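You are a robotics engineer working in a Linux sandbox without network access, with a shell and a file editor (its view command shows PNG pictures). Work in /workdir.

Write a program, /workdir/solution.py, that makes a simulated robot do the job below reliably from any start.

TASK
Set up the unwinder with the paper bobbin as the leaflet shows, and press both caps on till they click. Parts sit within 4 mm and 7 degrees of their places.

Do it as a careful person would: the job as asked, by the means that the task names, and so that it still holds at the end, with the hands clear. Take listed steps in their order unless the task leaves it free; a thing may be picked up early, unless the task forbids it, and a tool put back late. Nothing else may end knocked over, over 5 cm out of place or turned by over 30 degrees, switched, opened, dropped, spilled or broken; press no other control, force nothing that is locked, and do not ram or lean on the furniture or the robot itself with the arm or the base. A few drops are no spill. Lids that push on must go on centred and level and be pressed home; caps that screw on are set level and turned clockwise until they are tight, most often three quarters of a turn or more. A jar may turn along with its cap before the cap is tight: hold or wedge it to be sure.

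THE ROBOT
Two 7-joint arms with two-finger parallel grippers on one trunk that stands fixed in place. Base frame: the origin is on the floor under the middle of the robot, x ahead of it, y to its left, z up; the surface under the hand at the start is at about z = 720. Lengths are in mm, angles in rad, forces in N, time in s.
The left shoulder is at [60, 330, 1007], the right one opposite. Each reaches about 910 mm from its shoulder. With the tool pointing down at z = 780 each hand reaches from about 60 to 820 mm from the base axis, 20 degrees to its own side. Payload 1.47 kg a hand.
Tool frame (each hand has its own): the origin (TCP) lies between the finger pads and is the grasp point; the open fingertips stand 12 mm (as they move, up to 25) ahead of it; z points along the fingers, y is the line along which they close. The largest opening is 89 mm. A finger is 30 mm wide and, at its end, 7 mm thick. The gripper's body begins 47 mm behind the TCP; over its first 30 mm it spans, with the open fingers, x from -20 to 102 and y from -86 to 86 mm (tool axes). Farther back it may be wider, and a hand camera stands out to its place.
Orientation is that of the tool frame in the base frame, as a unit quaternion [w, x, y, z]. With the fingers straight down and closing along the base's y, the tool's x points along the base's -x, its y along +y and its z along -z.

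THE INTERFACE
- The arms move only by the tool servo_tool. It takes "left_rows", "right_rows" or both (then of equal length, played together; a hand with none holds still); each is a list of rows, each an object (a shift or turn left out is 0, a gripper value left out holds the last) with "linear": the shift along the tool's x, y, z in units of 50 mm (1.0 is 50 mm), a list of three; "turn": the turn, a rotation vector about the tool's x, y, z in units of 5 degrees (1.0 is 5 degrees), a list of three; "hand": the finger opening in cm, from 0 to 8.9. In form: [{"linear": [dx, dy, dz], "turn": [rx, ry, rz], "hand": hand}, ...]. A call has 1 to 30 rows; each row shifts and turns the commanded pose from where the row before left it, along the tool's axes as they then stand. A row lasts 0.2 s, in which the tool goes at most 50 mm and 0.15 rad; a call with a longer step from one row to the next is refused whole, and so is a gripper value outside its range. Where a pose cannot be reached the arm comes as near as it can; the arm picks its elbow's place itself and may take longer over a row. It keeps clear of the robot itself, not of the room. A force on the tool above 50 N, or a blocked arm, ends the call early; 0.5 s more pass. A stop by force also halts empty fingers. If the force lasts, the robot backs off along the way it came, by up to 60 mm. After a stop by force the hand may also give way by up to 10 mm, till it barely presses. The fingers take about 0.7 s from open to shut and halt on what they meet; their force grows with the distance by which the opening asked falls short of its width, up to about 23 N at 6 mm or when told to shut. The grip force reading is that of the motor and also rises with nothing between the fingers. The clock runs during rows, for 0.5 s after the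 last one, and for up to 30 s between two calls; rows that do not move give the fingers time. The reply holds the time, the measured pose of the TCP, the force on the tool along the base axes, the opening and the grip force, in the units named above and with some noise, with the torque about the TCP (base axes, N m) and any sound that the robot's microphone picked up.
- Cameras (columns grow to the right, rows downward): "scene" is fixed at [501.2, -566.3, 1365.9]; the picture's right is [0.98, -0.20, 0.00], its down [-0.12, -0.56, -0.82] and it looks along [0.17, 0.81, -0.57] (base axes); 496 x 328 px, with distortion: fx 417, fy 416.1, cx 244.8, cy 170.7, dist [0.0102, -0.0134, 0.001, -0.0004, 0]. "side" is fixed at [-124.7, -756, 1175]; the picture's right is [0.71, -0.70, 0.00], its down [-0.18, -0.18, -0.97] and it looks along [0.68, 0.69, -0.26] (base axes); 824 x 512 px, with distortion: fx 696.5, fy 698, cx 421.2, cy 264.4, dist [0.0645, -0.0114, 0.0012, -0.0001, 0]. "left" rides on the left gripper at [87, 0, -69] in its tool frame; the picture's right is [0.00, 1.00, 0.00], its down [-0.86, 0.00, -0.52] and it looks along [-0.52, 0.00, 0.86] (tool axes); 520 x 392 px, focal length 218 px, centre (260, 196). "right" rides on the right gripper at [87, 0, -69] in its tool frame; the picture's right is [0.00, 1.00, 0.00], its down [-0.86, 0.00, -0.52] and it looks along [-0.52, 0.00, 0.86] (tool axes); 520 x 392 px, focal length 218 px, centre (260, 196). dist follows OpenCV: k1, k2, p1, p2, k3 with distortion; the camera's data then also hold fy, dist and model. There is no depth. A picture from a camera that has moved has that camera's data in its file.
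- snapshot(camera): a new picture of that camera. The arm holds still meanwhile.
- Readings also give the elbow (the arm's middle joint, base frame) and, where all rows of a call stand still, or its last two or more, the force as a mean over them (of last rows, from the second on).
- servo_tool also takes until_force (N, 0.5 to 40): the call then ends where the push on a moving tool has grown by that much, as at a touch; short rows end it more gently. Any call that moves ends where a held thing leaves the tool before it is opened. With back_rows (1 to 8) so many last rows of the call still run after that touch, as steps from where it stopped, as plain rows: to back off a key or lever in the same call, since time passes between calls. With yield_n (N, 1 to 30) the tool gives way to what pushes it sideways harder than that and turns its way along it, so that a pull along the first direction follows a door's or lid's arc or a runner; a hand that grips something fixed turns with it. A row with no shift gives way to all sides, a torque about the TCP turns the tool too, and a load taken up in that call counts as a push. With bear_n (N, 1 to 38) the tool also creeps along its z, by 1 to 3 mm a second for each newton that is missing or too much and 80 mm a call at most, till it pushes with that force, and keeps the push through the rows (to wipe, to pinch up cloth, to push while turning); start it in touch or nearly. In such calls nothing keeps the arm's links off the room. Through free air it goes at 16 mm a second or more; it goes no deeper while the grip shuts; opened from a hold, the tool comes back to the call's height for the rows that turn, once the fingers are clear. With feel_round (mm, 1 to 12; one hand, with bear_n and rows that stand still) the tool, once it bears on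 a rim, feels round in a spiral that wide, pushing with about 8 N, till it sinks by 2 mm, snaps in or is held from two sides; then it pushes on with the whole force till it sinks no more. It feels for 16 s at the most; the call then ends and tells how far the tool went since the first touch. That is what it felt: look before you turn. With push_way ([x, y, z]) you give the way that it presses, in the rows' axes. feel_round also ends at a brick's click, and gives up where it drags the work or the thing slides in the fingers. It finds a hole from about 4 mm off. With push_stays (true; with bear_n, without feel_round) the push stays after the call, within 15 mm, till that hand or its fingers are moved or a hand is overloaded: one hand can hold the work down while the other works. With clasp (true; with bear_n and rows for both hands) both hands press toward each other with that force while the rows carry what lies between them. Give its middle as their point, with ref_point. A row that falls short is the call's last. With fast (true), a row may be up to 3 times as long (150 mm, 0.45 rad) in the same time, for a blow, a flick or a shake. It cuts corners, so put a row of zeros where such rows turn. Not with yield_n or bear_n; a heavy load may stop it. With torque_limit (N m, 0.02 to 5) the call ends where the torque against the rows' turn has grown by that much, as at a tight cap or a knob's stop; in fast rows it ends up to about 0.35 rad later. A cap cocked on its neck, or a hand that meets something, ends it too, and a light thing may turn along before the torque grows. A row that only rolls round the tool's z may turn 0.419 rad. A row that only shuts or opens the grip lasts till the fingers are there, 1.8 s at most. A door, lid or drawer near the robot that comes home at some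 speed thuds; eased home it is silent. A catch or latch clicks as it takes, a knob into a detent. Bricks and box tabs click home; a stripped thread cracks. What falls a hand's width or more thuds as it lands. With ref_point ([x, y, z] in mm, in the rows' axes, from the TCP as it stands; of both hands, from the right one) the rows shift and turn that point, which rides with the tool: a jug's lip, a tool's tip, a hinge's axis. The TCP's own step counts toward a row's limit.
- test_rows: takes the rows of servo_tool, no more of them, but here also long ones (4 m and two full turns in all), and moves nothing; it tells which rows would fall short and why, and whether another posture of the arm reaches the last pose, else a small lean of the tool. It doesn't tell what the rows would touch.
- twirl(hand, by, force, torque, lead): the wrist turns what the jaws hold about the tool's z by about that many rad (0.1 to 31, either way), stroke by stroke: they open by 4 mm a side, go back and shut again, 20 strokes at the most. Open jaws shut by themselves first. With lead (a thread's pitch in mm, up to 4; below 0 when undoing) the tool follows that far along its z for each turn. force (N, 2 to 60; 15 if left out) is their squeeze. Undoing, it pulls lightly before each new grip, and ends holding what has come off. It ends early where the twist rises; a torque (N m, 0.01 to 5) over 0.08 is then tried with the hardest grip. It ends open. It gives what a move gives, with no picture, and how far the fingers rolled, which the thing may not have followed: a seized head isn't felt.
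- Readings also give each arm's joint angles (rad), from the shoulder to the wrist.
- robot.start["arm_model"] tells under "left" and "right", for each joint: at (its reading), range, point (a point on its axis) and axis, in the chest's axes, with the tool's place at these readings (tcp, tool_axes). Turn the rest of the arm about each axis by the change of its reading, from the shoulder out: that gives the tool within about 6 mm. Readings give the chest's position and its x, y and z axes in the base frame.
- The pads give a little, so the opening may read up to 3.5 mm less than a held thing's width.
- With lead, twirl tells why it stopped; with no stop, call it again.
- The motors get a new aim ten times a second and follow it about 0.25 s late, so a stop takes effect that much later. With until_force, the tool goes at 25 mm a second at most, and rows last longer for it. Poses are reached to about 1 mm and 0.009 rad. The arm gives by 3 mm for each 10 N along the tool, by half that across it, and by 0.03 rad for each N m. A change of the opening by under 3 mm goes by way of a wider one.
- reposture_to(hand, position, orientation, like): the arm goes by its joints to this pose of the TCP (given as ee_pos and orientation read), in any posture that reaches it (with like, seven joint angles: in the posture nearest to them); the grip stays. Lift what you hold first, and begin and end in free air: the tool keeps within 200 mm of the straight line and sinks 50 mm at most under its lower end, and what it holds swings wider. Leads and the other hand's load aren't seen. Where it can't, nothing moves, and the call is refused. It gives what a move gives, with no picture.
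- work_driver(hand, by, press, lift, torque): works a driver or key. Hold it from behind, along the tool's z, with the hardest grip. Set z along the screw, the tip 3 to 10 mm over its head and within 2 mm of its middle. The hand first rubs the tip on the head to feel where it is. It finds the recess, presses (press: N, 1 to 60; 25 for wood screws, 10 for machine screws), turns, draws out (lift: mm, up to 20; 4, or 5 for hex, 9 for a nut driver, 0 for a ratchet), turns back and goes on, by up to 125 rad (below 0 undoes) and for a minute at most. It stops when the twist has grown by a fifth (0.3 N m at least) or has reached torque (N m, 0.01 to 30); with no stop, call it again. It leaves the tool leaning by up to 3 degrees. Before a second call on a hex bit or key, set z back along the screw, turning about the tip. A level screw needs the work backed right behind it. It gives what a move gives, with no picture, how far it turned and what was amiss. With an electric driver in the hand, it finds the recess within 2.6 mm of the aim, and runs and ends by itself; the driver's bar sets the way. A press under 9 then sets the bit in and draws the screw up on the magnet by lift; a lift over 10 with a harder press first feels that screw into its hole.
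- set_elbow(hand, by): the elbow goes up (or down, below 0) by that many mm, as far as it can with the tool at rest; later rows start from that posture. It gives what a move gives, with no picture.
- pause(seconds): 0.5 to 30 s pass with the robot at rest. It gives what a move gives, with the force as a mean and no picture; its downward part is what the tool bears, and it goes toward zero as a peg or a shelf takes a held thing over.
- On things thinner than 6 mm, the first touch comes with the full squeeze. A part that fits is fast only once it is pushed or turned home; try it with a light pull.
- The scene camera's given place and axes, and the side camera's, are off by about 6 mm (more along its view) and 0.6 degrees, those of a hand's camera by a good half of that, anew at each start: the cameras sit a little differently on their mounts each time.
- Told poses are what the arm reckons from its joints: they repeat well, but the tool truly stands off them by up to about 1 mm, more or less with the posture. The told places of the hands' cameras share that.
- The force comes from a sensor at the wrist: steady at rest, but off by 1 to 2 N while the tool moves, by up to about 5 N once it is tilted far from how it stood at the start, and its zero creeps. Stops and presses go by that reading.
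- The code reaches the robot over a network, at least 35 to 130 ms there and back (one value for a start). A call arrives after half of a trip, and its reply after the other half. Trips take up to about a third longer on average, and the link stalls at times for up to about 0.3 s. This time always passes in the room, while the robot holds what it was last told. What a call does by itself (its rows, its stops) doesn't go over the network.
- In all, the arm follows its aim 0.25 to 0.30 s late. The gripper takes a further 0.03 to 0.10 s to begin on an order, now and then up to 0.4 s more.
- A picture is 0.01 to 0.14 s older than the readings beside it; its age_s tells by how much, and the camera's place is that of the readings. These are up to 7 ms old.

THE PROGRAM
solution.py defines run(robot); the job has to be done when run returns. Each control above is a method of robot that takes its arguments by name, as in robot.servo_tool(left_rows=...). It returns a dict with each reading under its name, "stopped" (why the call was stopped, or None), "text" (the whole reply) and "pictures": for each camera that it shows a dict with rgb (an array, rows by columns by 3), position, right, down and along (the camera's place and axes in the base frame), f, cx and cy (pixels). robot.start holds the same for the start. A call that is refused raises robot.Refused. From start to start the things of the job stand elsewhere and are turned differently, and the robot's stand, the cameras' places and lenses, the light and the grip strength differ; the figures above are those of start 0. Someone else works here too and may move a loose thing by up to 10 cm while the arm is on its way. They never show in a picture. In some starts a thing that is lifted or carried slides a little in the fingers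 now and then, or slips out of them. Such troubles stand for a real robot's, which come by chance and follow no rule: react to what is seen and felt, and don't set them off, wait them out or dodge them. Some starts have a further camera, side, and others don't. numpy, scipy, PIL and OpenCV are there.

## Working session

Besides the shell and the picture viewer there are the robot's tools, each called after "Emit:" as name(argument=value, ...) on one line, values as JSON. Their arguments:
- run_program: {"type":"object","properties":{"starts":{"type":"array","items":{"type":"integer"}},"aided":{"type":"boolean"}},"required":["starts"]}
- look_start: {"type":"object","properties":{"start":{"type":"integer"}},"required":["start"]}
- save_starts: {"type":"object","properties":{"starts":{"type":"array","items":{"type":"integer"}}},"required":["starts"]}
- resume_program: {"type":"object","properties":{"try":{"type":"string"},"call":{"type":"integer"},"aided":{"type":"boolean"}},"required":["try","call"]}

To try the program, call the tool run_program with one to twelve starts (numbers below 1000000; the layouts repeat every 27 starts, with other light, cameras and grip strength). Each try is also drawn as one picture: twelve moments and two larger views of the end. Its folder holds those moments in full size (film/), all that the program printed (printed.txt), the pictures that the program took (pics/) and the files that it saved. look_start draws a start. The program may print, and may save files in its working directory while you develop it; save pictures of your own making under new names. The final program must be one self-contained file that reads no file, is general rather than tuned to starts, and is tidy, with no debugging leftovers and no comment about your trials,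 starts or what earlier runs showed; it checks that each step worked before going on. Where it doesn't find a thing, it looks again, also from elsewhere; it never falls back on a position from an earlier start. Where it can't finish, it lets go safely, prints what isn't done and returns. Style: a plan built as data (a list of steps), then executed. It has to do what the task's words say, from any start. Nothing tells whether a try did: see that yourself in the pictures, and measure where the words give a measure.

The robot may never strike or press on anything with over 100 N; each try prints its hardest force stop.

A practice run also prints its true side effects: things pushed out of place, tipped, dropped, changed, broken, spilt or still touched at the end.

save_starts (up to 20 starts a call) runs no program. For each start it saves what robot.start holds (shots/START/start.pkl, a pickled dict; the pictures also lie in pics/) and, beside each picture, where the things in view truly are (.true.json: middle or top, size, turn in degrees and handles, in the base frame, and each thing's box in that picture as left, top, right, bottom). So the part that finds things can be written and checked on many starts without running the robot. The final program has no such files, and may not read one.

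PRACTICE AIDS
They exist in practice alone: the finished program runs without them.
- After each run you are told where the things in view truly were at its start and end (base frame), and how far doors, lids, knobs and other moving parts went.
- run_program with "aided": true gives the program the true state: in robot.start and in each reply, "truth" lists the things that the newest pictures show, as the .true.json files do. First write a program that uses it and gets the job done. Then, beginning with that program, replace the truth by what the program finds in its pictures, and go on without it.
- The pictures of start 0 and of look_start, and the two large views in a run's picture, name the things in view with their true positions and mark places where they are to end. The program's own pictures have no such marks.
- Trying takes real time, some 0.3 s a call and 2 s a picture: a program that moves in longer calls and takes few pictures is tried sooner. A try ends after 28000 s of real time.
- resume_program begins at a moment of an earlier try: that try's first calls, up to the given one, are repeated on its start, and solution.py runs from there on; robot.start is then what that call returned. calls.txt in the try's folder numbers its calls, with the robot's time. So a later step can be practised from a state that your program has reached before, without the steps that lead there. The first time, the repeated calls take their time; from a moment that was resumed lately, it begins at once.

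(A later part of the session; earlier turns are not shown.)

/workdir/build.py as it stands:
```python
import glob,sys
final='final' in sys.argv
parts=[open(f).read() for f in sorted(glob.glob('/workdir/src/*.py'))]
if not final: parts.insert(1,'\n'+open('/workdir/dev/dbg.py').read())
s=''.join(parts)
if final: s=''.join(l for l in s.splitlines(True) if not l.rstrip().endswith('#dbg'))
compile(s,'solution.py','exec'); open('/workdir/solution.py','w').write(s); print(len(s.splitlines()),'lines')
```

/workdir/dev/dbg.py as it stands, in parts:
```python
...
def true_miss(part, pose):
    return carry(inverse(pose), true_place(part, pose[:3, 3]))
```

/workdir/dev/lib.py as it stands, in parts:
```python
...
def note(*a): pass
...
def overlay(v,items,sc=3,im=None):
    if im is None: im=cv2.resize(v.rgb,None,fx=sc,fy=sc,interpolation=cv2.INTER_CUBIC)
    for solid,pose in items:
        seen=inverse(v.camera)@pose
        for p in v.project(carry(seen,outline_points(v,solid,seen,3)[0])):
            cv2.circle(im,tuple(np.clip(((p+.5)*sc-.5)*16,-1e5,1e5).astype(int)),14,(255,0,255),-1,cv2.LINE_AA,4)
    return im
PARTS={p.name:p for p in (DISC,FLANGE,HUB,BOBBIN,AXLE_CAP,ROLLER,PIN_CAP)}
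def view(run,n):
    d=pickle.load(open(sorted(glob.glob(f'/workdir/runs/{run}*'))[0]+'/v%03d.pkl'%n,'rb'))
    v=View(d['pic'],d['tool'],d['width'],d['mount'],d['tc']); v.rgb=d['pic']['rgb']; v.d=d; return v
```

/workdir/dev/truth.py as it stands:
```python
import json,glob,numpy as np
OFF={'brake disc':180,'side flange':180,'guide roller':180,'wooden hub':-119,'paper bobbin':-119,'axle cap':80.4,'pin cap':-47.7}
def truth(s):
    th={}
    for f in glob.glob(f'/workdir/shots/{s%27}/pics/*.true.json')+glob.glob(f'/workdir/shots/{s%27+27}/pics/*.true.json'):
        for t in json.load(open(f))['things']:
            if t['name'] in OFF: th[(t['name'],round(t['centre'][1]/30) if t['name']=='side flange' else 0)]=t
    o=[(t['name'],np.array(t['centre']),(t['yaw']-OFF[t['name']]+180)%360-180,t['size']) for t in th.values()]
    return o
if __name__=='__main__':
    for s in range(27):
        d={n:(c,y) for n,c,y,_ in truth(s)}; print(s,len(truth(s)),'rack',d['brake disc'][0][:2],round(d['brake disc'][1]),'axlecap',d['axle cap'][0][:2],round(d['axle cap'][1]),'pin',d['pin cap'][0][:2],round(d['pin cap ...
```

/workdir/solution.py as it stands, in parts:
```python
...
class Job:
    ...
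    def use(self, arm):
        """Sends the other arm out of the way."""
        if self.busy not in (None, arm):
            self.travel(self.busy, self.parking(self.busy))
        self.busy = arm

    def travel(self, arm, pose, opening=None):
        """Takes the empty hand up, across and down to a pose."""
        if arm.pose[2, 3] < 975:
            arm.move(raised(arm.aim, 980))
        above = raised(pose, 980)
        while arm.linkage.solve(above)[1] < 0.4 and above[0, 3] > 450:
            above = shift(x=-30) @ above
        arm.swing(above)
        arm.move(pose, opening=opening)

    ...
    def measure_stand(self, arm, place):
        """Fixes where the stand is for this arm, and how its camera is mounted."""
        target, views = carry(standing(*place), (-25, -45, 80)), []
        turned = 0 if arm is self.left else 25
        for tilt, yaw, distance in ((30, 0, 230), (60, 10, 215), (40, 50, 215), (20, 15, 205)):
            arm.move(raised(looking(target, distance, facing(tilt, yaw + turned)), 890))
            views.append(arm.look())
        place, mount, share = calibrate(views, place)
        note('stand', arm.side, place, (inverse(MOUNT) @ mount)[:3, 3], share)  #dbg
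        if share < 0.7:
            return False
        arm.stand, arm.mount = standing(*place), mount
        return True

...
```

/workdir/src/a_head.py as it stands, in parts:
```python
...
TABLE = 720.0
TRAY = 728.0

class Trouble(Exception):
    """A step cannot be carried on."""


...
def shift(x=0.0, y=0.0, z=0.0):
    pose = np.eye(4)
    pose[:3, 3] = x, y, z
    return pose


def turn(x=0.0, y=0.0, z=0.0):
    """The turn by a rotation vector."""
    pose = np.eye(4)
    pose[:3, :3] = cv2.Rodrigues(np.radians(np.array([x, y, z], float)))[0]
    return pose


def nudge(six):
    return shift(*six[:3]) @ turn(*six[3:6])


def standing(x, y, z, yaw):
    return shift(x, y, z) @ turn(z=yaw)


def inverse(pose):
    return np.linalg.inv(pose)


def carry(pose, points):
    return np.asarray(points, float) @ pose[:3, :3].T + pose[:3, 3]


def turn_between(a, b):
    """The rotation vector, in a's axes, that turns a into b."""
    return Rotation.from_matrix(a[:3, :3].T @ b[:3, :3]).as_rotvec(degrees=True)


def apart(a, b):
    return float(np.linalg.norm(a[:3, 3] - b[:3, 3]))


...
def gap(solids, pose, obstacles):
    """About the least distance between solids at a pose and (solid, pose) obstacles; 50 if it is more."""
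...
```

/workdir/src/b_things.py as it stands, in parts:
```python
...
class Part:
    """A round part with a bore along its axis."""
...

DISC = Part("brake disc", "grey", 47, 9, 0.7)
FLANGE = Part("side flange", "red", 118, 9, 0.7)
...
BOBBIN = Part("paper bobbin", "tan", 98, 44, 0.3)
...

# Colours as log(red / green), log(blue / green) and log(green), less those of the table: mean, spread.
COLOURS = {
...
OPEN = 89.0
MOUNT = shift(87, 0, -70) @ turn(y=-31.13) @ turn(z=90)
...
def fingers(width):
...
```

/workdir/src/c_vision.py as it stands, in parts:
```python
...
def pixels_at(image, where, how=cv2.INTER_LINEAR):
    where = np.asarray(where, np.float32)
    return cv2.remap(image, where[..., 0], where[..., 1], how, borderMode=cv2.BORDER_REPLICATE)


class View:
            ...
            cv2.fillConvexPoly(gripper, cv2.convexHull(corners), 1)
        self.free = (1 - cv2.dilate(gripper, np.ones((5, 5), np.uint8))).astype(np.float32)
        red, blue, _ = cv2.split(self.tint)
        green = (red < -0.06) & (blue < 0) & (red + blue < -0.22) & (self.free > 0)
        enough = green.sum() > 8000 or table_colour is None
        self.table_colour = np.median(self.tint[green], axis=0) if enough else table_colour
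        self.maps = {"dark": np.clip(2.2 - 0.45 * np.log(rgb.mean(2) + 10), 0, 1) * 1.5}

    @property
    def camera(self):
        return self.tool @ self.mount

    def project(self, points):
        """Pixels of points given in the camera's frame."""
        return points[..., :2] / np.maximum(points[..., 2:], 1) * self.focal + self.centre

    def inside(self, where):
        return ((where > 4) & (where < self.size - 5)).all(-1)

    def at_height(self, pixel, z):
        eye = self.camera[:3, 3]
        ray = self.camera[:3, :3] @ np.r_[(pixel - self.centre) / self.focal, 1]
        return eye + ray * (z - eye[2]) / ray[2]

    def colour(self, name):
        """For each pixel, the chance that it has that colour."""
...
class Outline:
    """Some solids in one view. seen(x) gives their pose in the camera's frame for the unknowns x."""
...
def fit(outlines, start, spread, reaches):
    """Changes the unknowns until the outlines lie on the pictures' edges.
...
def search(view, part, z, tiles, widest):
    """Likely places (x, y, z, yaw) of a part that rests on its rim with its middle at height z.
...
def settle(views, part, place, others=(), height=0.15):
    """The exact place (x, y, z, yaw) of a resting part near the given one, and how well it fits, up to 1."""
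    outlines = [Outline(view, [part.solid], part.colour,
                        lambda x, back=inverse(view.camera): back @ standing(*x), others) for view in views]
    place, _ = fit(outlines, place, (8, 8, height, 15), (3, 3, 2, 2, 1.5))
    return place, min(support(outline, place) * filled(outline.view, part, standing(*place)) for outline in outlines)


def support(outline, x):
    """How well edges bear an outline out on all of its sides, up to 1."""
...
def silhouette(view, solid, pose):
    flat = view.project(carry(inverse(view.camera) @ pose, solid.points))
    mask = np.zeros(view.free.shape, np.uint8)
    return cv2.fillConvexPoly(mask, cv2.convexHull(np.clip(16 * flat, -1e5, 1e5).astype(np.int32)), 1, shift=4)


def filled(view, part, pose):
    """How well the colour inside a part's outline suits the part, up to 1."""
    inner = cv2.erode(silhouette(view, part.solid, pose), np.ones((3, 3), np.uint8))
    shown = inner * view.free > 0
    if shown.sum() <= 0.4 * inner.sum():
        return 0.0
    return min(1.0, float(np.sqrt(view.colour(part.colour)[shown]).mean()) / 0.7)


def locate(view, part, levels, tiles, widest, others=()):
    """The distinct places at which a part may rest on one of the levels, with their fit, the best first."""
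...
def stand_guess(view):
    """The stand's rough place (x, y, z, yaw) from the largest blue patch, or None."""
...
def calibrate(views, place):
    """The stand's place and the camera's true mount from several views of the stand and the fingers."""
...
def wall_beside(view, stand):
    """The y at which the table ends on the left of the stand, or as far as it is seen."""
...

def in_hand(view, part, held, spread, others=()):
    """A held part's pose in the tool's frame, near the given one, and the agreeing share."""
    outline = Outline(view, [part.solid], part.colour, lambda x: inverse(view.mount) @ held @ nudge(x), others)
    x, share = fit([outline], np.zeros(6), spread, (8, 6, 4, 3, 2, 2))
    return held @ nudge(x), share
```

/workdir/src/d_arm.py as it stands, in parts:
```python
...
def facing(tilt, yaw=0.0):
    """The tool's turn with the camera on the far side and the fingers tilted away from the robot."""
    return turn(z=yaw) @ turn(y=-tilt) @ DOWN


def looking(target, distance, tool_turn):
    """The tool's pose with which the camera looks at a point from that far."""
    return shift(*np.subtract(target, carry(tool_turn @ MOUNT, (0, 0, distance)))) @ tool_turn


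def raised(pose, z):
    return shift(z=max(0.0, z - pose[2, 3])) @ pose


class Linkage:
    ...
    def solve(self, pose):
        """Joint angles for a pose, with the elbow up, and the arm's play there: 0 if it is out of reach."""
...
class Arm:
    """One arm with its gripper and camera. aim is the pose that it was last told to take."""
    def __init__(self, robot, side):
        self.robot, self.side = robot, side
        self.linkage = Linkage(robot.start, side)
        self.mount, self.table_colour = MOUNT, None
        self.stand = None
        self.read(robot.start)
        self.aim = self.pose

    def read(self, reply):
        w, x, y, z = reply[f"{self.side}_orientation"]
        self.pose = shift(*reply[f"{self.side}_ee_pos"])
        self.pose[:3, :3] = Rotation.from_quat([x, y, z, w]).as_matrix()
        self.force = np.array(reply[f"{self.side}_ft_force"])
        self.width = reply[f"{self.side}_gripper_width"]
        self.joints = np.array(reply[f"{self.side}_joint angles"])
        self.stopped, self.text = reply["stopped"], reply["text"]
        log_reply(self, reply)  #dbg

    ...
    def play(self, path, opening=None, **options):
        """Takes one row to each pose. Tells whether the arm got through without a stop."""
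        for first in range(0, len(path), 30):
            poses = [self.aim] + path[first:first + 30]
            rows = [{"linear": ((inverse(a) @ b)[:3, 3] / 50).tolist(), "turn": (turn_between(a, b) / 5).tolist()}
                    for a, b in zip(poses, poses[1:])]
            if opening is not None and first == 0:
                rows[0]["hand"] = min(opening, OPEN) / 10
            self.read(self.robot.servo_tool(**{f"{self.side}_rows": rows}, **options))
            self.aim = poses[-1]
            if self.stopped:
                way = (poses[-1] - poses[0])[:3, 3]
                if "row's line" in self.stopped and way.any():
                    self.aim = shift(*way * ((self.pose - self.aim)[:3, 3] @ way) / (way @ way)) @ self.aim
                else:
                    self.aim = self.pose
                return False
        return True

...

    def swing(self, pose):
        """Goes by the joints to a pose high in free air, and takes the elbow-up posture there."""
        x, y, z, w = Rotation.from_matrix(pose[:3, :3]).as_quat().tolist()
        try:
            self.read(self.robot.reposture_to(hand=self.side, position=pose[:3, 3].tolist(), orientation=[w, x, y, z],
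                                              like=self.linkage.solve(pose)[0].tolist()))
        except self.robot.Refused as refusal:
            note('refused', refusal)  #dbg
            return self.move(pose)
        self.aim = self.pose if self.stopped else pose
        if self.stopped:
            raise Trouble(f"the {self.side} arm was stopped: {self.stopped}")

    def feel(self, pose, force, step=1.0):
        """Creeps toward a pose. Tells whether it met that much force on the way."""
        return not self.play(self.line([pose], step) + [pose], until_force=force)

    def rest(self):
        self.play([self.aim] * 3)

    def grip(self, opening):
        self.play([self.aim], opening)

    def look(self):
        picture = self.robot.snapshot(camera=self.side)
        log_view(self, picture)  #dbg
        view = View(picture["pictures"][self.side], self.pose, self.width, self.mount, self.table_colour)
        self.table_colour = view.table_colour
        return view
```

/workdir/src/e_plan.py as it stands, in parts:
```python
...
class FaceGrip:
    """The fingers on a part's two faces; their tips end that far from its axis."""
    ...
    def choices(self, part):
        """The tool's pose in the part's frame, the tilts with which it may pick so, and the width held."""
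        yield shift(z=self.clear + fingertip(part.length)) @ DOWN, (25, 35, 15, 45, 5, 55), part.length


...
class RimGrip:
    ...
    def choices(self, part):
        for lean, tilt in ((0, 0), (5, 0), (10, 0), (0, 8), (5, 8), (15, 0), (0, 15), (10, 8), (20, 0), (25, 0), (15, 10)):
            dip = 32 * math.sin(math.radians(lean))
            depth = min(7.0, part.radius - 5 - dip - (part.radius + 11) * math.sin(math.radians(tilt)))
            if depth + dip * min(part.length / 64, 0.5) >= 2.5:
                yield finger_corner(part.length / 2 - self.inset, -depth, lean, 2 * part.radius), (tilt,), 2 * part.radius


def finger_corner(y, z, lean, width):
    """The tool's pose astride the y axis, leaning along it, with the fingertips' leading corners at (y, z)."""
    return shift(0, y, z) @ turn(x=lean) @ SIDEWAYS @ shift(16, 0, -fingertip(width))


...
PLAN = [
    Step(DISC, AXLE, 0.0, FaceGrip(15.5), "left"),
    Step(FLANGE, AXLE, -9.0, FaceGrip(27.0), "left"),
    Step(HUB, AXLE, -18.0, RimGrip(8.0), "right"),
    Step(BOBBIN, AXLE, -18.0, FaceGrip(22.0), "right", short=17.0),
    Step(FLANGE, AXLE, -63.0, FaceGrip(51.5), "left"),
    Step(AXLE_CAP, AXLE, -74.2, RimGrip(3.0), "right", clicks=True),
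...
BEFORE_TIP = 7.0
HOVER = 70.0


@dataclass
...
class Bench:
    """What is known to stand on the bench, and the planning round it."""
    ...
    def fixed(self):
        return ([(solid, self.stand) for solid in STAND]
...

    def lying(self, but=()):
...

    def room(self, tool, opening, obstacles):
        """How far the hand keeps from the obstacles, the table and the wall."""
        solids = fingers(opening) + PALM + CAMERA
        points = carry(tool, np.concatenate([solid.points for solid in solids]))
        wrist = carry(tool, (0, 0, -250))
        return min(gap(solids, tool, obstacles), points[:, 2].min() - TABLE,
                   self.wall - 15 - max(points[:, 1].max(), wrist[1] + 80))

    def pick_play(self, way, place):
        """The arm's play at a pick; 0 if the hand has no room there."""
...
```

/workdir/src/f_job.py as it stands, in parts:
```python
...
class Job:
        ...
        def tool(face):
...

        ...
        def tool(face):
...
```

View /workdir/m1.png

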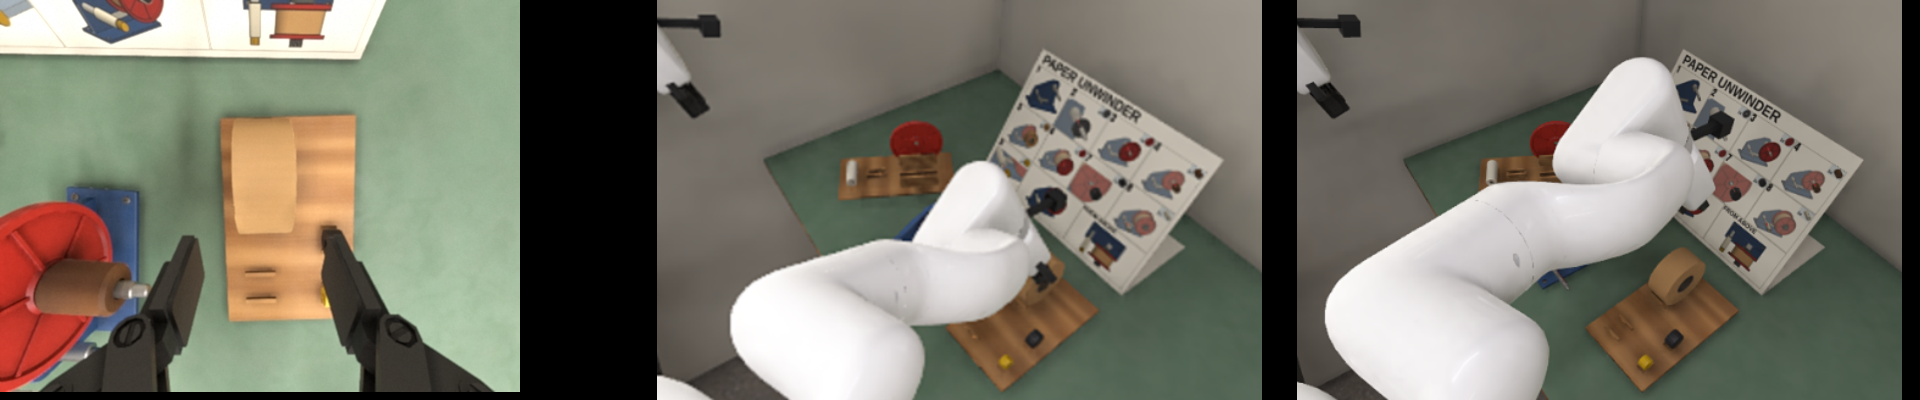

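```bash
cd /workdir; cat > dev/sizes.py <<'E'
from lib import *
import re,collections
res=collections.defaultdict(list)
for run in sorted(glob.glob('/workdir/runs/01[01]_*')):
    last=None
    for l in open(run+'/log.txt'):
        m=re.search(r'view (\d+)',l)
        if m: last=int(m[1])
        m=re.search(r'hover (\w+ \w+) \w+ \d+ \d+ \[([^\]]*)\]',l)
        if m:
            part=PARTS[m[1]]; pl=np.array(m[2].split(),float); v=view(run.split('/')[-1],last)
            c=min((np.array(t['centre']) for t in v.d['truth'] if t['name']==part.name),key=lambda p:np.linalg.norm(p-pl[:3]))
            pl[2]={'side flange':787.5,'paper bobbin':777.5,'pin cap':738.5,'axle cap':742.5,'brake disc':752,'wooden hub':746,'guide roller':740}[part.name]
            back=inverse(v.camera)
            o=Outline(v,[part.solid],part.colour,lambda x:back@standing(*x[:4])@np.diag([1+x[4]/part.radius,1+x[5]/part.length,1+x[4]/part.radius,1]))
            x,sh=fit([o],np.r_[c[:2],pl[2:],0,0],(.3,3,.01,10,3,3),(3,3,2,2,1.5))
            res[part.name,'hover'].append(x[4:])
        if 'in hand' in l:
            v=view(run.split('/')[-1],last); st=[s for s in PLAN if s.part is part][0]
            c=min((np.array(t['centre']) for t in v.d['truth'] if t['name']==part.name),key=lambda p:np.linalg.norm(p-v.tool[:3,3]))
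            g=list(st.grip.choices(part))[0][0]; H=inverse(g); H[:3,3]=carry(inverse(v.tool),c)
            o=Outline(v,[part.solid],part.colour,lambda x:inverse(v.mount)@H@nudge(x)@np.diag([1+x[6]/part.radius,1+x[7]/part.length,1+x[6]/part.radius,1]))
            x,sh=fit([o],np.zeros(8),(1,1,.02,5,.01,2,3,3),(4,4,3,3,2,2,1.5))
            res[part.name,'hand'].append(x[6:])
for k,a in sorted(res.items()): print(k,len(a),np.median(a,0),np.std(a,0))
E
python3 dev/sizes.py; cat > dev/t6.py <<'E'
from lib import *
import re
ims=[]
run='011_start4'; last=0
for l in open(f'/workdir/runs/{run}/log.txt'):
    m=re.search(r'view (\d+)',l)
    if m: last=int(m[1])
    m=re.search(r'hover (\w+ \w+) \w+ \d+ \d+ \[([^\]]*)\]',l)
    if m and m[1] in('wooden hub','paper bobbin','axle cap','pin cap'):
        part=PARTS[m[1]]; pl=np.array(m[2].split(),float); v=view(run,last)
        sc=2 if part is BOBBIN else 5
        im=overlay(v,[(part.solid,standing(*pl))],sc); c=(v.project(carry(inverse(v.camera),pl[:3]))*sc).astype(int)
        im=np.pad(im,((200,200),(200,200),(0,0))); a=im[c[1]:c[1]+400,c[0]:c[0]+400]
        b=cv2.resize(view(run,last+2).rgb[60:330,125:395],(400,400),interpolation=cv2.INTER_CUBIC)
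        ims.append(np.vstack([a,b]))
Image.fromarray(np.hstack(ims)).save('/workdir/m1.png')
E
python3 dev/t6.py
```

```text
('axle cap', 'hand') 8 [0.36 1.28] [0.42 1.27]
('axle cap', 'hover') 4 [0.53 0.66] [0.06 0.08]
('brake disc', 'hand') 10 [ 0.32 -0.22] [0.18 0.19]
('brake disc', 'hover') 5 [ 0.44 -0.25] [0.14 0.24]
('guide roller', 'hand') 8 [0.16 0.75] [0.07 0.31]
('guide roller', 'hover') 4 [0.12 0.7 ] [0.04 0.25]
('paper bobbin', 'hand') 8 [1.13 0.28] [0.3  0.27]
('paper bobbin', 'hover') 5 [ 1.51 -0.17] [0.22 0.12]
('pin cap', 'hand') 8 [0.13 1.87] [0.19 0.43]
('pin cap', 'hover') 4 [0.51 0.36] [0.13 0.16]
('side flange', 'hand') 18 [ 1.05 -0.02] [0.26 0.12]
('side flange', 'hover') 9 [ 0.79 -0.33] [0.16 0.29]
('wooden hub', 'hand') 10 [0.49 0.02] [0.4 1. ]
('wooden hub', 'hover') 5 [ 0.45 -0.72] [0.17 0.29]
```

View /workdir/m1.png

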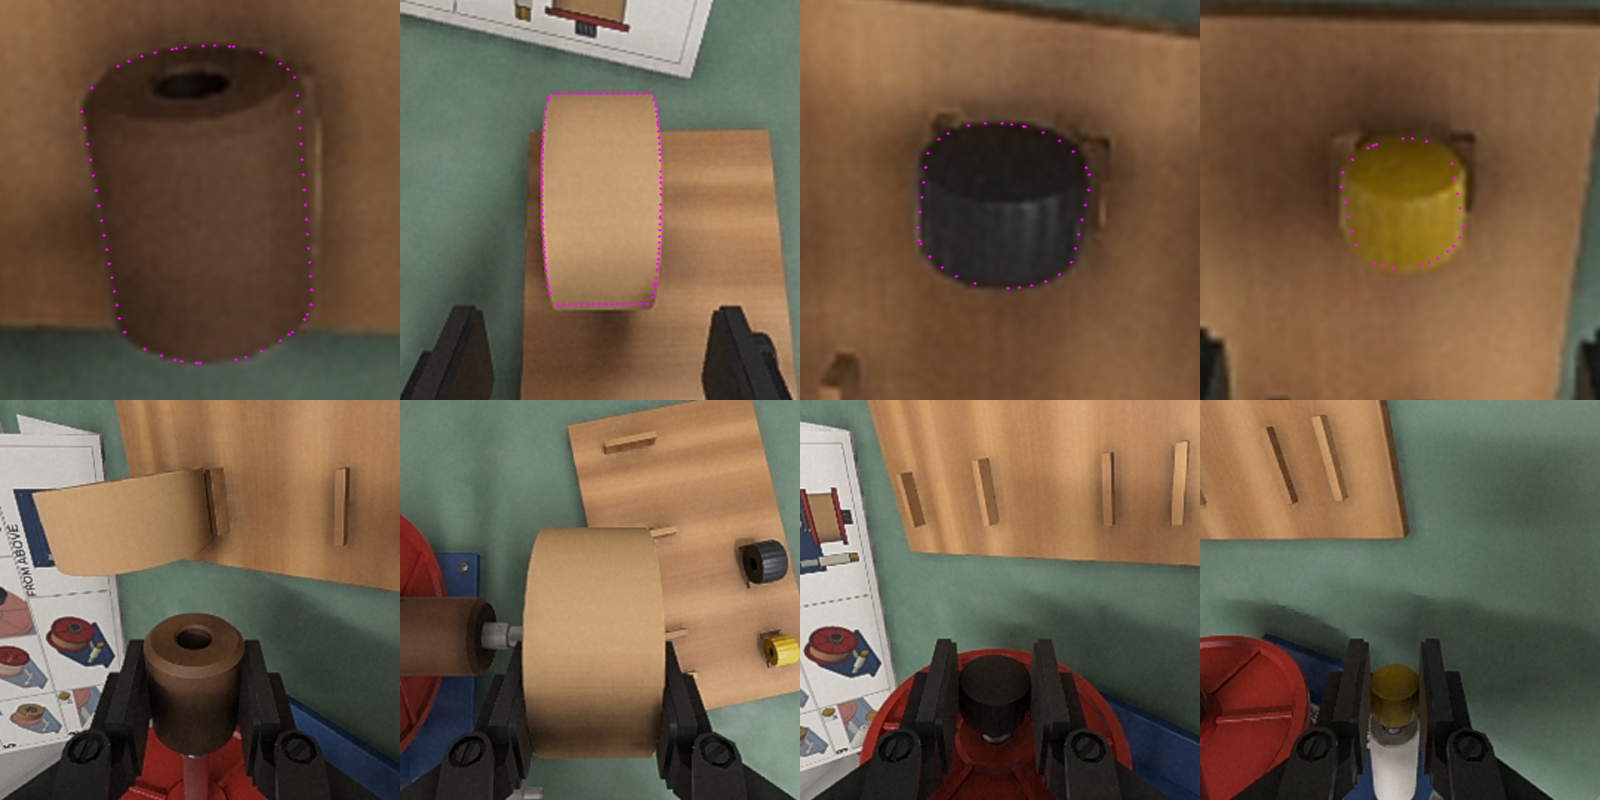

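```bash
cd /workdir; python3 - <<'E'
import re
s=open('src/b_things.py').read()
a=s.index('DISC = Part'); b=s.index('# Colours as')
s=s[:a]+'''DISC = Part("brake disc", "grey", 47.8, 9, 0.7)
FLANGE = Part("side flange", "red", 119.8, 9, 0.7)
HUB = Part("wooden hub", "brown", 35.9, 45, 2.0)
BOBBIN = Part("paper bobbin", "tan", 100.3, 44, 0.3)
AXLE_CAP = Part("axle cap", "black", 30, 18, 0.4)
ROLLER = Part("guide roller", "white", 24.2, 62.2, 0.5)
PIN_CAP = Part("pin cap", "yellow", 21, 16, 0.4)

'''+s[b:]
open('src/b_things.py','w').write(s)
s=open('src/a_head.py').read()
s=s.replace("TRAY = 728.0","TRAY = 727.8")
s=s.replace('''def inverse(pose):''','''def place_of(pose):
    return np.r_[pose[:3, 3], math.degrees(math.atan2(-pose[0, 1], pose[1, 1]))]


def inverse(pose):''')
open('src/a_head.py','w').write(s)

s=open('src/c_vision.py').read()
a=s.index('def in_hand(')
s=s[:a]+'''def refit(view, part, pose, spread, starts, others=()):
    """A part's pose near the given one, tried from several nudges of it, and how well it fits, up to 1."""
    outline = Outline(view, [part.solid], part.colour, lambda x: inverse(view.camera) @ pose @ nudge(x), others)
    found = []
    for start in starts:
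        x, _ = fit([outline], start, spread, (4, 4, 3, 2, 2, 1.5))
        found.append((support(outline, x) * filled(view, part, pose @ nudge(x), others), x))
    quality, x = max(found, key=lambda entry: entry[0] / (1 + np.abs(entry[1]).sum() / 100))
    return pose @ nudge(x), quality


def is_bare(view, pose, radius):
    """Whether nothing but the table is seen round a place."""
    points = [(r * math.cos(a), r * math.sin(a), 0) for r in np.linspace(0, radius, 6) for a in np.arange(0, 6.3, 0.2)]
    flat = view.project(carry(inverse(view.camera) @ shift(*pose[:2, 3], TABLE), points))[None]
    return (pixels_at(view.colour("green") * view.free, flat) * view.inside(flat) > 0.3).mean() > 0.985
'''
s=s.replace('''def filled(view, part, pose):
    """How well the colour inside a part's outline suits the part, up to 1."""
    inner = cv2.erode(silhouette(view, part.solid, pose), np.ones((3, 3), np.uint8))
    shown = inner * view.free > 0
    if shown.sum() <= 0.4 * inner.sum():
        return 0.0
''','''def filled(view, part, pose, others=()):
    """How well the colour inside a part's outline suits the part, up to 1."""
    inner = cv2.erode(silhouette(view, part.solid, pose), np.ones((3, 3), np.uint8))
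    shown = inner * view.free > 0
    if shown.sum() <= 0.25 * inner.sum():
        return 0.0
''').replace("filled(view, part, pose @ nudge(x), others)","filled(view, part, pose @ nudge(x))").replace("def filled(view, part, pose, others=()):","def filled(view, part, pose):")
open('src/c_vision.py','w').write(s)

s=open('src/d_arm.py').read()
a=s.index("            self.aim = poses[-1]\n"); b=s.index("    def swing(")
s=s[:a]+'''            self.aim = self.pose if self.stopped else poses[-1]
            if self.stopped:
                if "left the tool" in self.stopped:
                    raise Lost("it slipped out of the fingers")
                return False
        return True

    def move(self, *poses, step=35.0, within=4.0, opening=None):
        """Goes through free air on straight lines and comes to rest. Tells whether it got there."""
        goal = poses[-1]
        for way in (poses, [goal]):
            if not self.play(self.line(way, step) + [goal] * 2, opening):
                raise Trouble(f"the {self.side} arm was {self.stopped}")
            if max(apart(self.pose, goal), 1.5 * np.linalg.norm(turn_between(self.pose, goal))) < within:
                return True
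            note('not arrived', self.pose[:3, 3] - goal[:3, 3], turn_between(self.pose, goal))  #dbg
            self.aim = self.pose
        return False

    def overhead(self, pose, z):
        """The pose raised to that height, and drawn in toward the shoulder if it is out of reach there."""
        above = raised(pose, z)
        inward = np.r_[self.linkage.points[0, :2] - pose[:2, 3], 0]
        options = [shift(*inward * share) @ above for share in np.arange(0, 0.25, 0.025)]
        return next((option for option in options if self.linkage.solve(option)[1] > 0.5), above)

'''+s[b:]
s=s.replace('''            return self.move(pose)
        self.aim = self.pose if self.stopped else pose
        if self.stopped:
            raise Trouble(f"the {self.side} arm was stopped: {self.stopped}")
''','''            self.move(pose)
        self.aim = self.pose if self.stopped else pose
        if self.stopped:
            raise Trouble(f"the {self.side} arm was {self.stopped}")
''')
s=s.replace('''        self.stopped, self.text = reply["stopped"], reply["text"]
''','''        self.stopped = reply["stopped"]
        self.clicked |= any(line.startswith("heard") and ("snap" in line or "click" in line)
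                            for line in reply["text"].splitlines())
''').replace('''        self.stand = None
''','''        self.stand = None       # the stand's pose as this arm finds it
        self.clicked = False
''')
s=s.replace('''        self.play([self.aim], opening)
''','''        self.play([self.aim], opening)

    def retreat(self, distance):
        self.move(self.aim @ shift(z=-distance), step=15)
''')
open('src/d_arm.py','w').write(s)
s=open('src/a_head.py').read()
s=s.replace('''    """A step cannot be carried on."""
''','''    """A step cannot be carried on as it was begun."""


class Lost(Trouble):
    """The part is no longer in the fingers."""
''')
open('src/a_head.py','w').write(s)
s=open('src/e_plan.py').read()
s=s.replace('FaceGrip(51.5)','FaceGrip(52.0)').replace('FaceGrip(27.0)','FaceGrip(28.0)').replace('FaceGrip(22.0)','FaceGrip(23.0)')
s=s.replace('''    @property
    def opening(self):
        return self.width + (20 if self.grip[1, 1] else 12)
''','''    @property
    def on_faces(self):
        return abs(self.grip[1, 1]) > 0.9

    @property
    def opening(self):
        return self.width + (20 if self.on_faces else 12)
''')
open('src/e_plan.py','w').write(s)
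E
cat > src/f_job.py <<'E'


# ---------------------------------------------------------------- the job

CARRY = 915.0       # the underside of a carried part clears everything on the bench
CLEAR = 980.0       # and so does the empty hand with its tool point at this height
FAIR = 0.2          # the least fit that counts as a sighting


class Job:
    def __init__(self, robot):
        self.left, self.right = self.arms = [Arm(robot, "left"), Arm(robot, "right")]
        self.bench = None
        self.busy = None
        self.held = None        # the part's pose in the tool's frame, while it is held

    # ------------------------------------------------------------ getting about

    def park(self, arm):
        y = self.bench.stand[1, 3] + 250 if arm is self.left else -330
        self.travel(arm, shift(400, y, 1060) @ facing(15), OPEN)

    def use(self, arm):
        """Sends the other arm out of the way."""
        if self.busy not in (None, arm):
            self.park(self.busy)
        self.busy = arm

    def travel(self, arm, pose, opening):
        """Takes the empty hand up, across and down to a pose."""
        if arm.pose[2, 3] < CLEAR - 5:
            arm.move(arm.overhead(arm.aim, CLEAR))
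        arm.swing(arm.overhead(pose, CLEAR))
        arm.move(pose, opening=opening)

    # ------------------------------------------------------------ finding things

    def find_stand(self):
        for arm in self.arms:
            y = arm.aim[1, 3]
            if abs(y) > 375:
                arm.move(shift(y=math.copysign(330, y) - y) @ arm.aim)
        self.park(self.right)
        self.use(self.left)
        for y in (200, 50, 300):
            self.travel(self.left, shift(550, y, 1060) @ facing(28), OPEN)
            overview = self.left.look()
            place = stand_guess(overview)
            if place is not None and self.measure_stand(self.left, standing(*place)):
                overview.mount = self.left.mount
                self.bench = Bench(self.left.stand, wall_beside(overview, self.left.stand))
                note('wall', self.bench.wall - self.bench.stand[1, 3])  #dbg
                self.use(self.right)
                if any(self.measure_stand(self.right, self.bench.stand, extra) for extra in (0, 30)):
                    return
        raise Trouble("the stand was not found")

    def measure_stand(self, arm, rough, extra=0):
        """Fixes where the stand is for this arm, and how its camera is mounted."""
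        target, views = carry(rough, (-25, -45, 80)), []
        turned = 0 if arm is self.left else 25
        poses = [raised(looking(target, distance + extra, facing(tilt, yaw + turned)), 890)
                 for tilt, yaw, distance in ((30, 0, 230), (60, 10, 215), (40, 50, 215), (20, 15, 205))]
        self.travel(arm, poses[0], OPEN)
        for pose in poses:
            arm.move(arm.overhead(pose, 0))
            views.append(arm.look())
        place, mount, share = calibrate(views, place_of(rough))
        note('stand', arm.side, place, (inverse(MOUNT) @ mount)[:3, 3], share)  #dbg
        if share > 0.7:
            arm.stand, arm.mount = standing(*place), mount
        return share > 0.7

    def look_down(self, y):
        """A view of the bench round that y of the stand's frame."""
        arm = self.left if y > -50 else self.right
        self.use(arm)
        self.travel(arm, looking(carry(self.bench.stand, (-80, y, 0)), 360, facing(28)), OPEN)
        return arm.look()

    def survey(self, y, parts, anywhere=False):
        """Notes where the parts lie round that y: on their trays, or anywhere and turned any way."""
        view = self.look_down(y)
        tiles = [carry(self.bench.stand, (x, y + dy, 0))[:2] for x in range(-190, 190, 40) for dy in range(-220, 240, 40)]
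        levels, widest = ((TRAY, TABLE), 90) if anywhere else ((TRAY,), 45)
        for part in dict.fromkeys(parts):
            found = locate(view, part, levels, tiles, widest, self.bench.fixed())
            note('  cand', part.name, *[(place, round(quality, 2)) for place, quality in found[:3]])  #dbg
            found = [(part, standing(*place)) for place, quality in found
                     if quality > FAIR and self.bench.may_lie(part, standing(*place))]
            if found:
                self.bench.loose = [entry for entry in self.bench.loose if entry[0] is not part]
                self.bench.loose += found[:parts.count(part)]

    def whereabouts(self, step):
        """Where a part for this step was last seen. If there is none, the bench is searched."""
        parts = [later.part for later in PLAN if later not in self.bench.mounted]
        home = LOOKOUTS[step.side]
        for y in (home, home + 70 * np.sign(home), -30, -home, -480, None):
            places = [pose for part, pose in self.bench.loose if part is step.part]
            if places:
                return min(places, key=lambda pose: pose[1, 3])
            if y is not None:
                self.survey(y, [part for part in parts if part is step.part], anywhere=True)
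        raise GiveUp(f"the {step.part.name} was not found")

    def inspect(self, way, part, place):
        """Measures a lying part from two sides, ending above it. Gives its pose; None if it is not there."""
        arm, hover = way.arm, way.tool(place) @ shift(z=-HOVER)
        others = self.bench.fixed() + self.bench.lying([place])
        asides = [looking(place[:3, 3], 230, turn(*way_round) @ shift(*-hover[:3, 3]) @ hover)
                  for way_round in ((20, 0, 0), (0, -22, 0), (-20, 0, 0))]
        aside = next((pose for pose in asides if arm.linkage.solve(pose)[1] > 0.5
                      and self.bench.room(pose, way.opening, others) > 20), shift(z=60) @ hover)
        self.travel(arm, aside, way.opening)
        views = [arm.look()]
        arm.move(hover)
        views.append(arm.look())
        start = place_of(place)
        tiles = [start[:2] + (x, y) for x in (-20, 20) for y in (-20, 20)]
        starts = [start] + [found for found, _ in locate(views[1], part, [start[2] - part.radius], tiles, 90, others)[:1]]
        found, quality = max((settle(views, part, guess, others, 4.0) for guess in starts), key=lambda entry: entry[1])
        note('  free', found, quality)  #dbg
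        for level in (TRAY, TABLE):
            if abs(found[2] - part.radius - level) < 3:
                found, quality = settle(views, part, (*found[:2], level + part.radius, found[3]), others)
        found[3] = start[3] + (found[3] - start[3] + 90) % 180 - 90
        note('hover', part.name, arm.side, way.tilt, way.roll, found, found - start, quality, 'true', true_miss(part, standing(*found)))  #dbg
        return standing(*found) if quality > FAIR else None

    # ------------------------------------------------------------ handling a part

    def pick(self, step, plan):
        """Takes the step's part up in the way that plan(place) gives for it."""
        part, bench = step.part, self.bench
        for _ in range(6):
            place = self.whereabouts(step)
            way = plan(place)
            self.use(way.arm)
            seen = self.inspect(way, part, place)
            bench.forget(place)
            if seen is not None:
                if apart(seen, place) < 8 and np.linalg.norm(turn_between(seen, place)) < 15:
                    break
                bench.loose.append((part, seen))
        else:
            raise Trouble("it was not where it had been seen")
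        arm, tool = way.arm, way.tool(seen)
        arm.move(tool @ shift(z=-45), within=1.5)
        if arm.feel(tool, 5, 3) and apart(arm.pose, tool) > 2:
            arm.retreat(50)
            raise Trouble("the fingers met something on their way to it")
        arm.rest()
        self.held = inverse(arm.pose) @ seen @ turn(y=-way.tilt)
        arm.grip(0)
        if not -4 < arm.width - way.width < 2:
            note('bad width', arm.width)  #dbg
            raise Lost("the fingers did not close on it")
        arm.move(shift(z=15) @ arm.aim, step=5)
        arm.move(shift(z=55) @ arm.aim, self.carrying(arm, part, arm.aim), step=18)
        return way

    def carrying(self, arm, part, tool):
        """The pose above a tool pose at which the held part clears the bench."""
        return arm.overhead(tool, tool[2, 3] + CARRY + part.radius - (tool @ self.held)[2, 3])

    def measure_held(self, way, part):
        """Finds out how the part sits in the fingers now."""
        arm = way.arm
        if not -4 < arm.width - way.width < 2:
            raise Lost("it slipped out of the fingers")
        view = arm.look()
        if way.on_faces:
            spread = (3, 0.5, 3, 1, 0.01, 1)
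            slides = [(x, 0, z, 0, 0, 0) for x in range(-18, 19, 6) for z in range(-15, 6, 5)]
        else:
            spread = (0.4, 3, 3, 4, 0.01, 1)
            slides = [(0, y, z, tip, 0, 0) for y in (-5, 0, 5) for z in (-6, -3, 0) for tip in (-20, -10, 0, 10, 20)]
        expected = arm.pose @ self.held
        seen, quality = refit(view, part, expected, spread, [np.zeros(6), *slides], self.bench.fixed())
        slide = max(apart(seen, expected), np.linalg.norm(turn_between(seen, expected)) / 2)
        note('in hand', (inverse(expected) @ seen)[:3, 3], turn_between(expected, seen), quality, 'true', true_miss(part, expected))  #dbg
        if quality > FAIR and slide > 2:
            self.held = inverse(arm.pose) @ seen

    def on_shaft(self, step, way, face):
        """The tool's pose that has the held part on the shaft's line, with its leading face at that y."""
        return way.arm.stand @ step.place(face) @ turn(y=-way.roll) @ inverse(self.held)

    def face(self, step, arm):
        """The y of the held part's leading face."""
        return carry(inverse(arm.stand) @ arm.pose @ self.held, (0, step.part.length / 2, 0))[1]

    def offer(self, step, way):
        """Carries the part to just before the tip of its shaft."""
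        arm, part, before = way.arm, step.part, step.shaft.tip - BEFORE_TIP
        self.measure_held(way, part)
        goal = self.on_shaft(step, way, before)
        arm.move(self.carrying(arm, part, goal), shift(z=25) @ goal, step=25)
        if arm.feel(goal, 6, 5):
            raise Trouble("something is in the way before the shaft")
        arm.rest()
        self.measure_held(way, part)

    def enter(self, step, way):
        """Gets the end of the shaft into the bore, feeling round if it does not go in at once."""
        arm = way.arm
        mouth = step.seat - HUB.length if step.part is BOBBIN else step.shaft.tip
        around = [(radius * math.sin(angle), 0, radius * math.cos(angle)) for radius, count in ((0, 1), (3, 6), (5.5, 10))
                  for angle in np.arange(count) * 2 * math.pi / count]
        for offset in around:
            aside = shift(*arm.stand[:3, :3] @ offset)
            arm.move(aside @ self.on_shaft(step, way, mouth - 5), step=5, within=1.0)
            for force in (5, 9):
                self.push(arm, mouth + 7 - self.face(step, arm), force, 1.5)
                note('enter', np.array(offset), force, self.face(step, arm) - mouth, arm.force)  #dbg
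                if self.face(step, arm) > mouth + 3.5:
                    return
            arm.move(self.along(arm, mouth - 5 - self.face(step, arm)), step=5)
        raise Trouble("it does not go on to the shaft")

    def along(self, arm, distance):
        return shift(*arm.stand[:3, 1] * distance) @ arm.aim

    def push(self, arm, distance, force, pace):
        return arm.feel(self.along(arm, distance), force, pace)

    def slide(self, step, way):
        """Slides the part up to its seat, or as near to it as the fingers may go."""
        arm, goal = way.arm, step.seat - step.short
        for force in (6, 9, 12, 15):
            self.push(arm, goal - self.face(step, arm) + (0 if step.short else 6), force, 2.5)
            note('slide', step.part.name, force, self.face(step, arm) - goal, arm.force)  #dbg
            if self.face(step, arm) > goal - 2:
                return
        raise Trouble("it sticks on the shaft")

    def snap_on(self, step, way):
        """Presses a cap till it clicks."""
        arm = way.arm
        for force in (8, 14, 20, 28):
            if not arm.clicked:
                self.push(arm, step.seat - self.face(step, arm) + force, force, 1.5)
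                note('snap', step.part.name, force, self.face(step, arm) - step.seat, arm.force, arm.clicked)  #dbg
        if not arm.clicked:
            raise Trouble("it does not click")

    def let_go(self, way):
        way.arm.grip(way.width + 6)
        self.held = None
        way.arm.retreat(60)

    def push_home(self, step, arm, roll, face):
        """Pushes a part that hangs on its shaft to the seat, with a finger on either side of the bore."""
        def tool(y):
            return arm.stand @ step.place(y) @ turn(y=-roll) @ finger_corner(-step.part.length / 2, -2, 20, 44)

        start = tool(face - 10)
        self.travel(arm, shift(z=60) @ start, 44)
        arm.move(start, step=15)
        arm.feel(tool(step.seat + 10), 8, 2)
        note('push', (inverse(tool(step.seat)) @ arm.pose)[:3, 3])  #dbg
        arm.move(start, shift(z=70) @ start, step=15)

    def shortfall(self, step, view, arm):
        """How far before its seat a part is seen on its shaft; None if it is not seen there."""
        others = [(solid, pose) for solid, pose in self.bench.fixed() if apart(pose, self.bench.stand @ step.place(step.seat)) > 1]
        seated = arm.stand @ step.place(step.seat)
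        seen, quality = refit(view, step.part, seated, (0.5, 5, 0.5, 2, 0.01, 2),
                              [(0, -y, 0, 0, 0, 0) for y in range(0, 25, 3)], others)
        note('seated', step.part.name, (inverse(seated) @ seen)[:3, 3], turn_between(seated, seen), quality)  #dbg
        return -(inverse(seated) @ seen)[1, 3] if quality > FAIR else None

    def put_down(self, way, part, view):
        """Stands the held part on a bare spot of the table."""
        arm, bench = way.arm, self.bench
        spots = [bench.stand @ shift(x, y, part.radius) for y in range(-260, -520, -30) for x in (-60, -100, -20, -140, 30)]
        spot = next((spot for spot in spots if is_bare(view, spot, part.radius + 30) and bench.pick_play(way, spot) > 0.7), None)
        if spot is None:
            raise GiveUp(f"there is no room to put the {part.name} down")
        tool = spot @ turn(y=-way.tilt) @ inverse(self.held)
        arm.move(self.carrying(arm, part, tool), shift(z=25) @ tool, step=25)
        arm.feel(shift(z=-5) @ tool, 3, 1.5)
        self.let_go(way)
        bench.loose.append((part, spot))

    def make_room(self, step, place):
        """Sets aside a loose part that is in the way of this step."""
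        for part, pose in self.bench.loose:
            if pose is not place and self.bench.way(self.arms, step, place, [pose]):
                view = self.look_down(-330)
                other = next(later for later in PLAN if later.part is part)
                self.put_down(self.pick(other, lambda lying: self.way(other, lying)), part, view)
                return True
        return False

    def way(self, step, place):
        way = self.bench.way(self.arms, step, place)
        if way is None and self.make_room(step, place):
            way = self.bench.way(self.arms, step, place)
        if way is None:
            raise GiveUp(f"the {step.part.name} lies where no hand can take it")
        return way

    def mount(self, step):
        way = self.pick(step, lambda place: self.way(step, place))
        arm = way.arm
        arm.clicked = False
        self.offer(step, way)
        self.enter(step, way)
        (self.snap_on if step.clicks else self.slide)(step, way)
        self.let_go(way)
        if step.short:
            self.push_home(step, arm, way.roll, step.seat - step.short)
        self.shortfall(step, arm.look(), arm)

    def run(self):
        self.find_stand()
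        for side in ("right", "left"):
            self.survey(LOOKOUTS[side], [step.part for step in PLAN if step.side == side])
        for step in PLAN:
            for attempt in range(5):
                try:
                    self.mount(step)
                    break
                except Trouble as trouble:
                    print(f"{step.part.name}: {trouble}")
                    note('TROUBLE', trouble)  #dbg
                    if self.held is not None and not isinstance(trouble, Lost):
                        raise GiveUp("stuck")
                    self.held = None
                    self.busy.grip(max(30, self.busy.width + 20))
                    self.busy.retreat(40)
            else:
                raise GiveUp("too many tries")
            self.bench.mounted.append(step)
        self.park(self.busy)


def run(robot):
    try:
        Job(robot).run()
    except (Trouble, GiveUp) as trouble:
        print(trouble)
E
python3 - <<'E'
s=open('/workdir/src/a_head.py').read()
s=s.replace('''    """The part is no longer in the fingers."""
''','''    """The part is no longer in the fingers."""


class GiveUp(Exception):
    """Trying again would not help."""
''')
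open('/workdir/src/a_head.py','w').write(s)
s=open('/workdir/src/e_plan.py').read()
s=s.replace('''HOVER = 70.0
''','''HOVER = 70.0
LOOKOUTS = {"left": 240, "right": -270}     # the y, in the stand's frame, of the bench on either side
''')
s=s.replace('''    def room(self''','''    def forget(self, place):
        self.loose = [entry for entry in self.loose if entry[1] is not place]

    def may_lie(self, part, pose):
        return gap([part.solid], pose, self.fixed()) > -3

    def room(self''')
open('/workdir/src/e_plan.py','w').write(s)
E
python3 build.py; python3 dev/t2.py 0 4 14 24 25
```

```text
1250 lines
 0 156 l 0/25/25 1.5|l 0/25/25 1.6|NONE        |r 0/25/25 1.2|l 0/25/25 1.6|r 0/ 0/25 1.3|l 0/ 0/25 1.1|r 0/ 0/25 1.8 1.7
 4 206 l 0/15/25 1.5|l 0/25/25 1.4|r 0/ 8/45 1.0|r 0/35/35 1.0|l 0/25/25 1.5|r 0/15/35 1.1|l 0/ 0/35 1.1|r 5/ 0/25 1.0 1.9
14 256 l 0/25/25 1.1|l 0/25/25 1.4|r10/ 0/45 1.1|r 0/25/45 1.0|l 0/25/25 1.5|r 0/ 0/45 1.0|l 0/ 0/35 1.0|r 0/ 0/25 1.3 1.7
24  56 l 0/15/25 1.5|l 0/25/25 1.5|NONE        |r 0/25/25 1.6|l 0/25/25 1.4|r 0/ 0/25 1.5|l 0/ 0/25 1.4|r 0/ 0/25 1.6 1.5
25 206 l 0/25/25 1.5|l 0/25/25 1.5|r15/ 0/25 1.0|r 0/45/35 1.0|l 0/25/25 1.4|r10/ 0/25 1.1|l 0/ 0/35 1.1|r 0/ 0/25 1.2 1.5
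```

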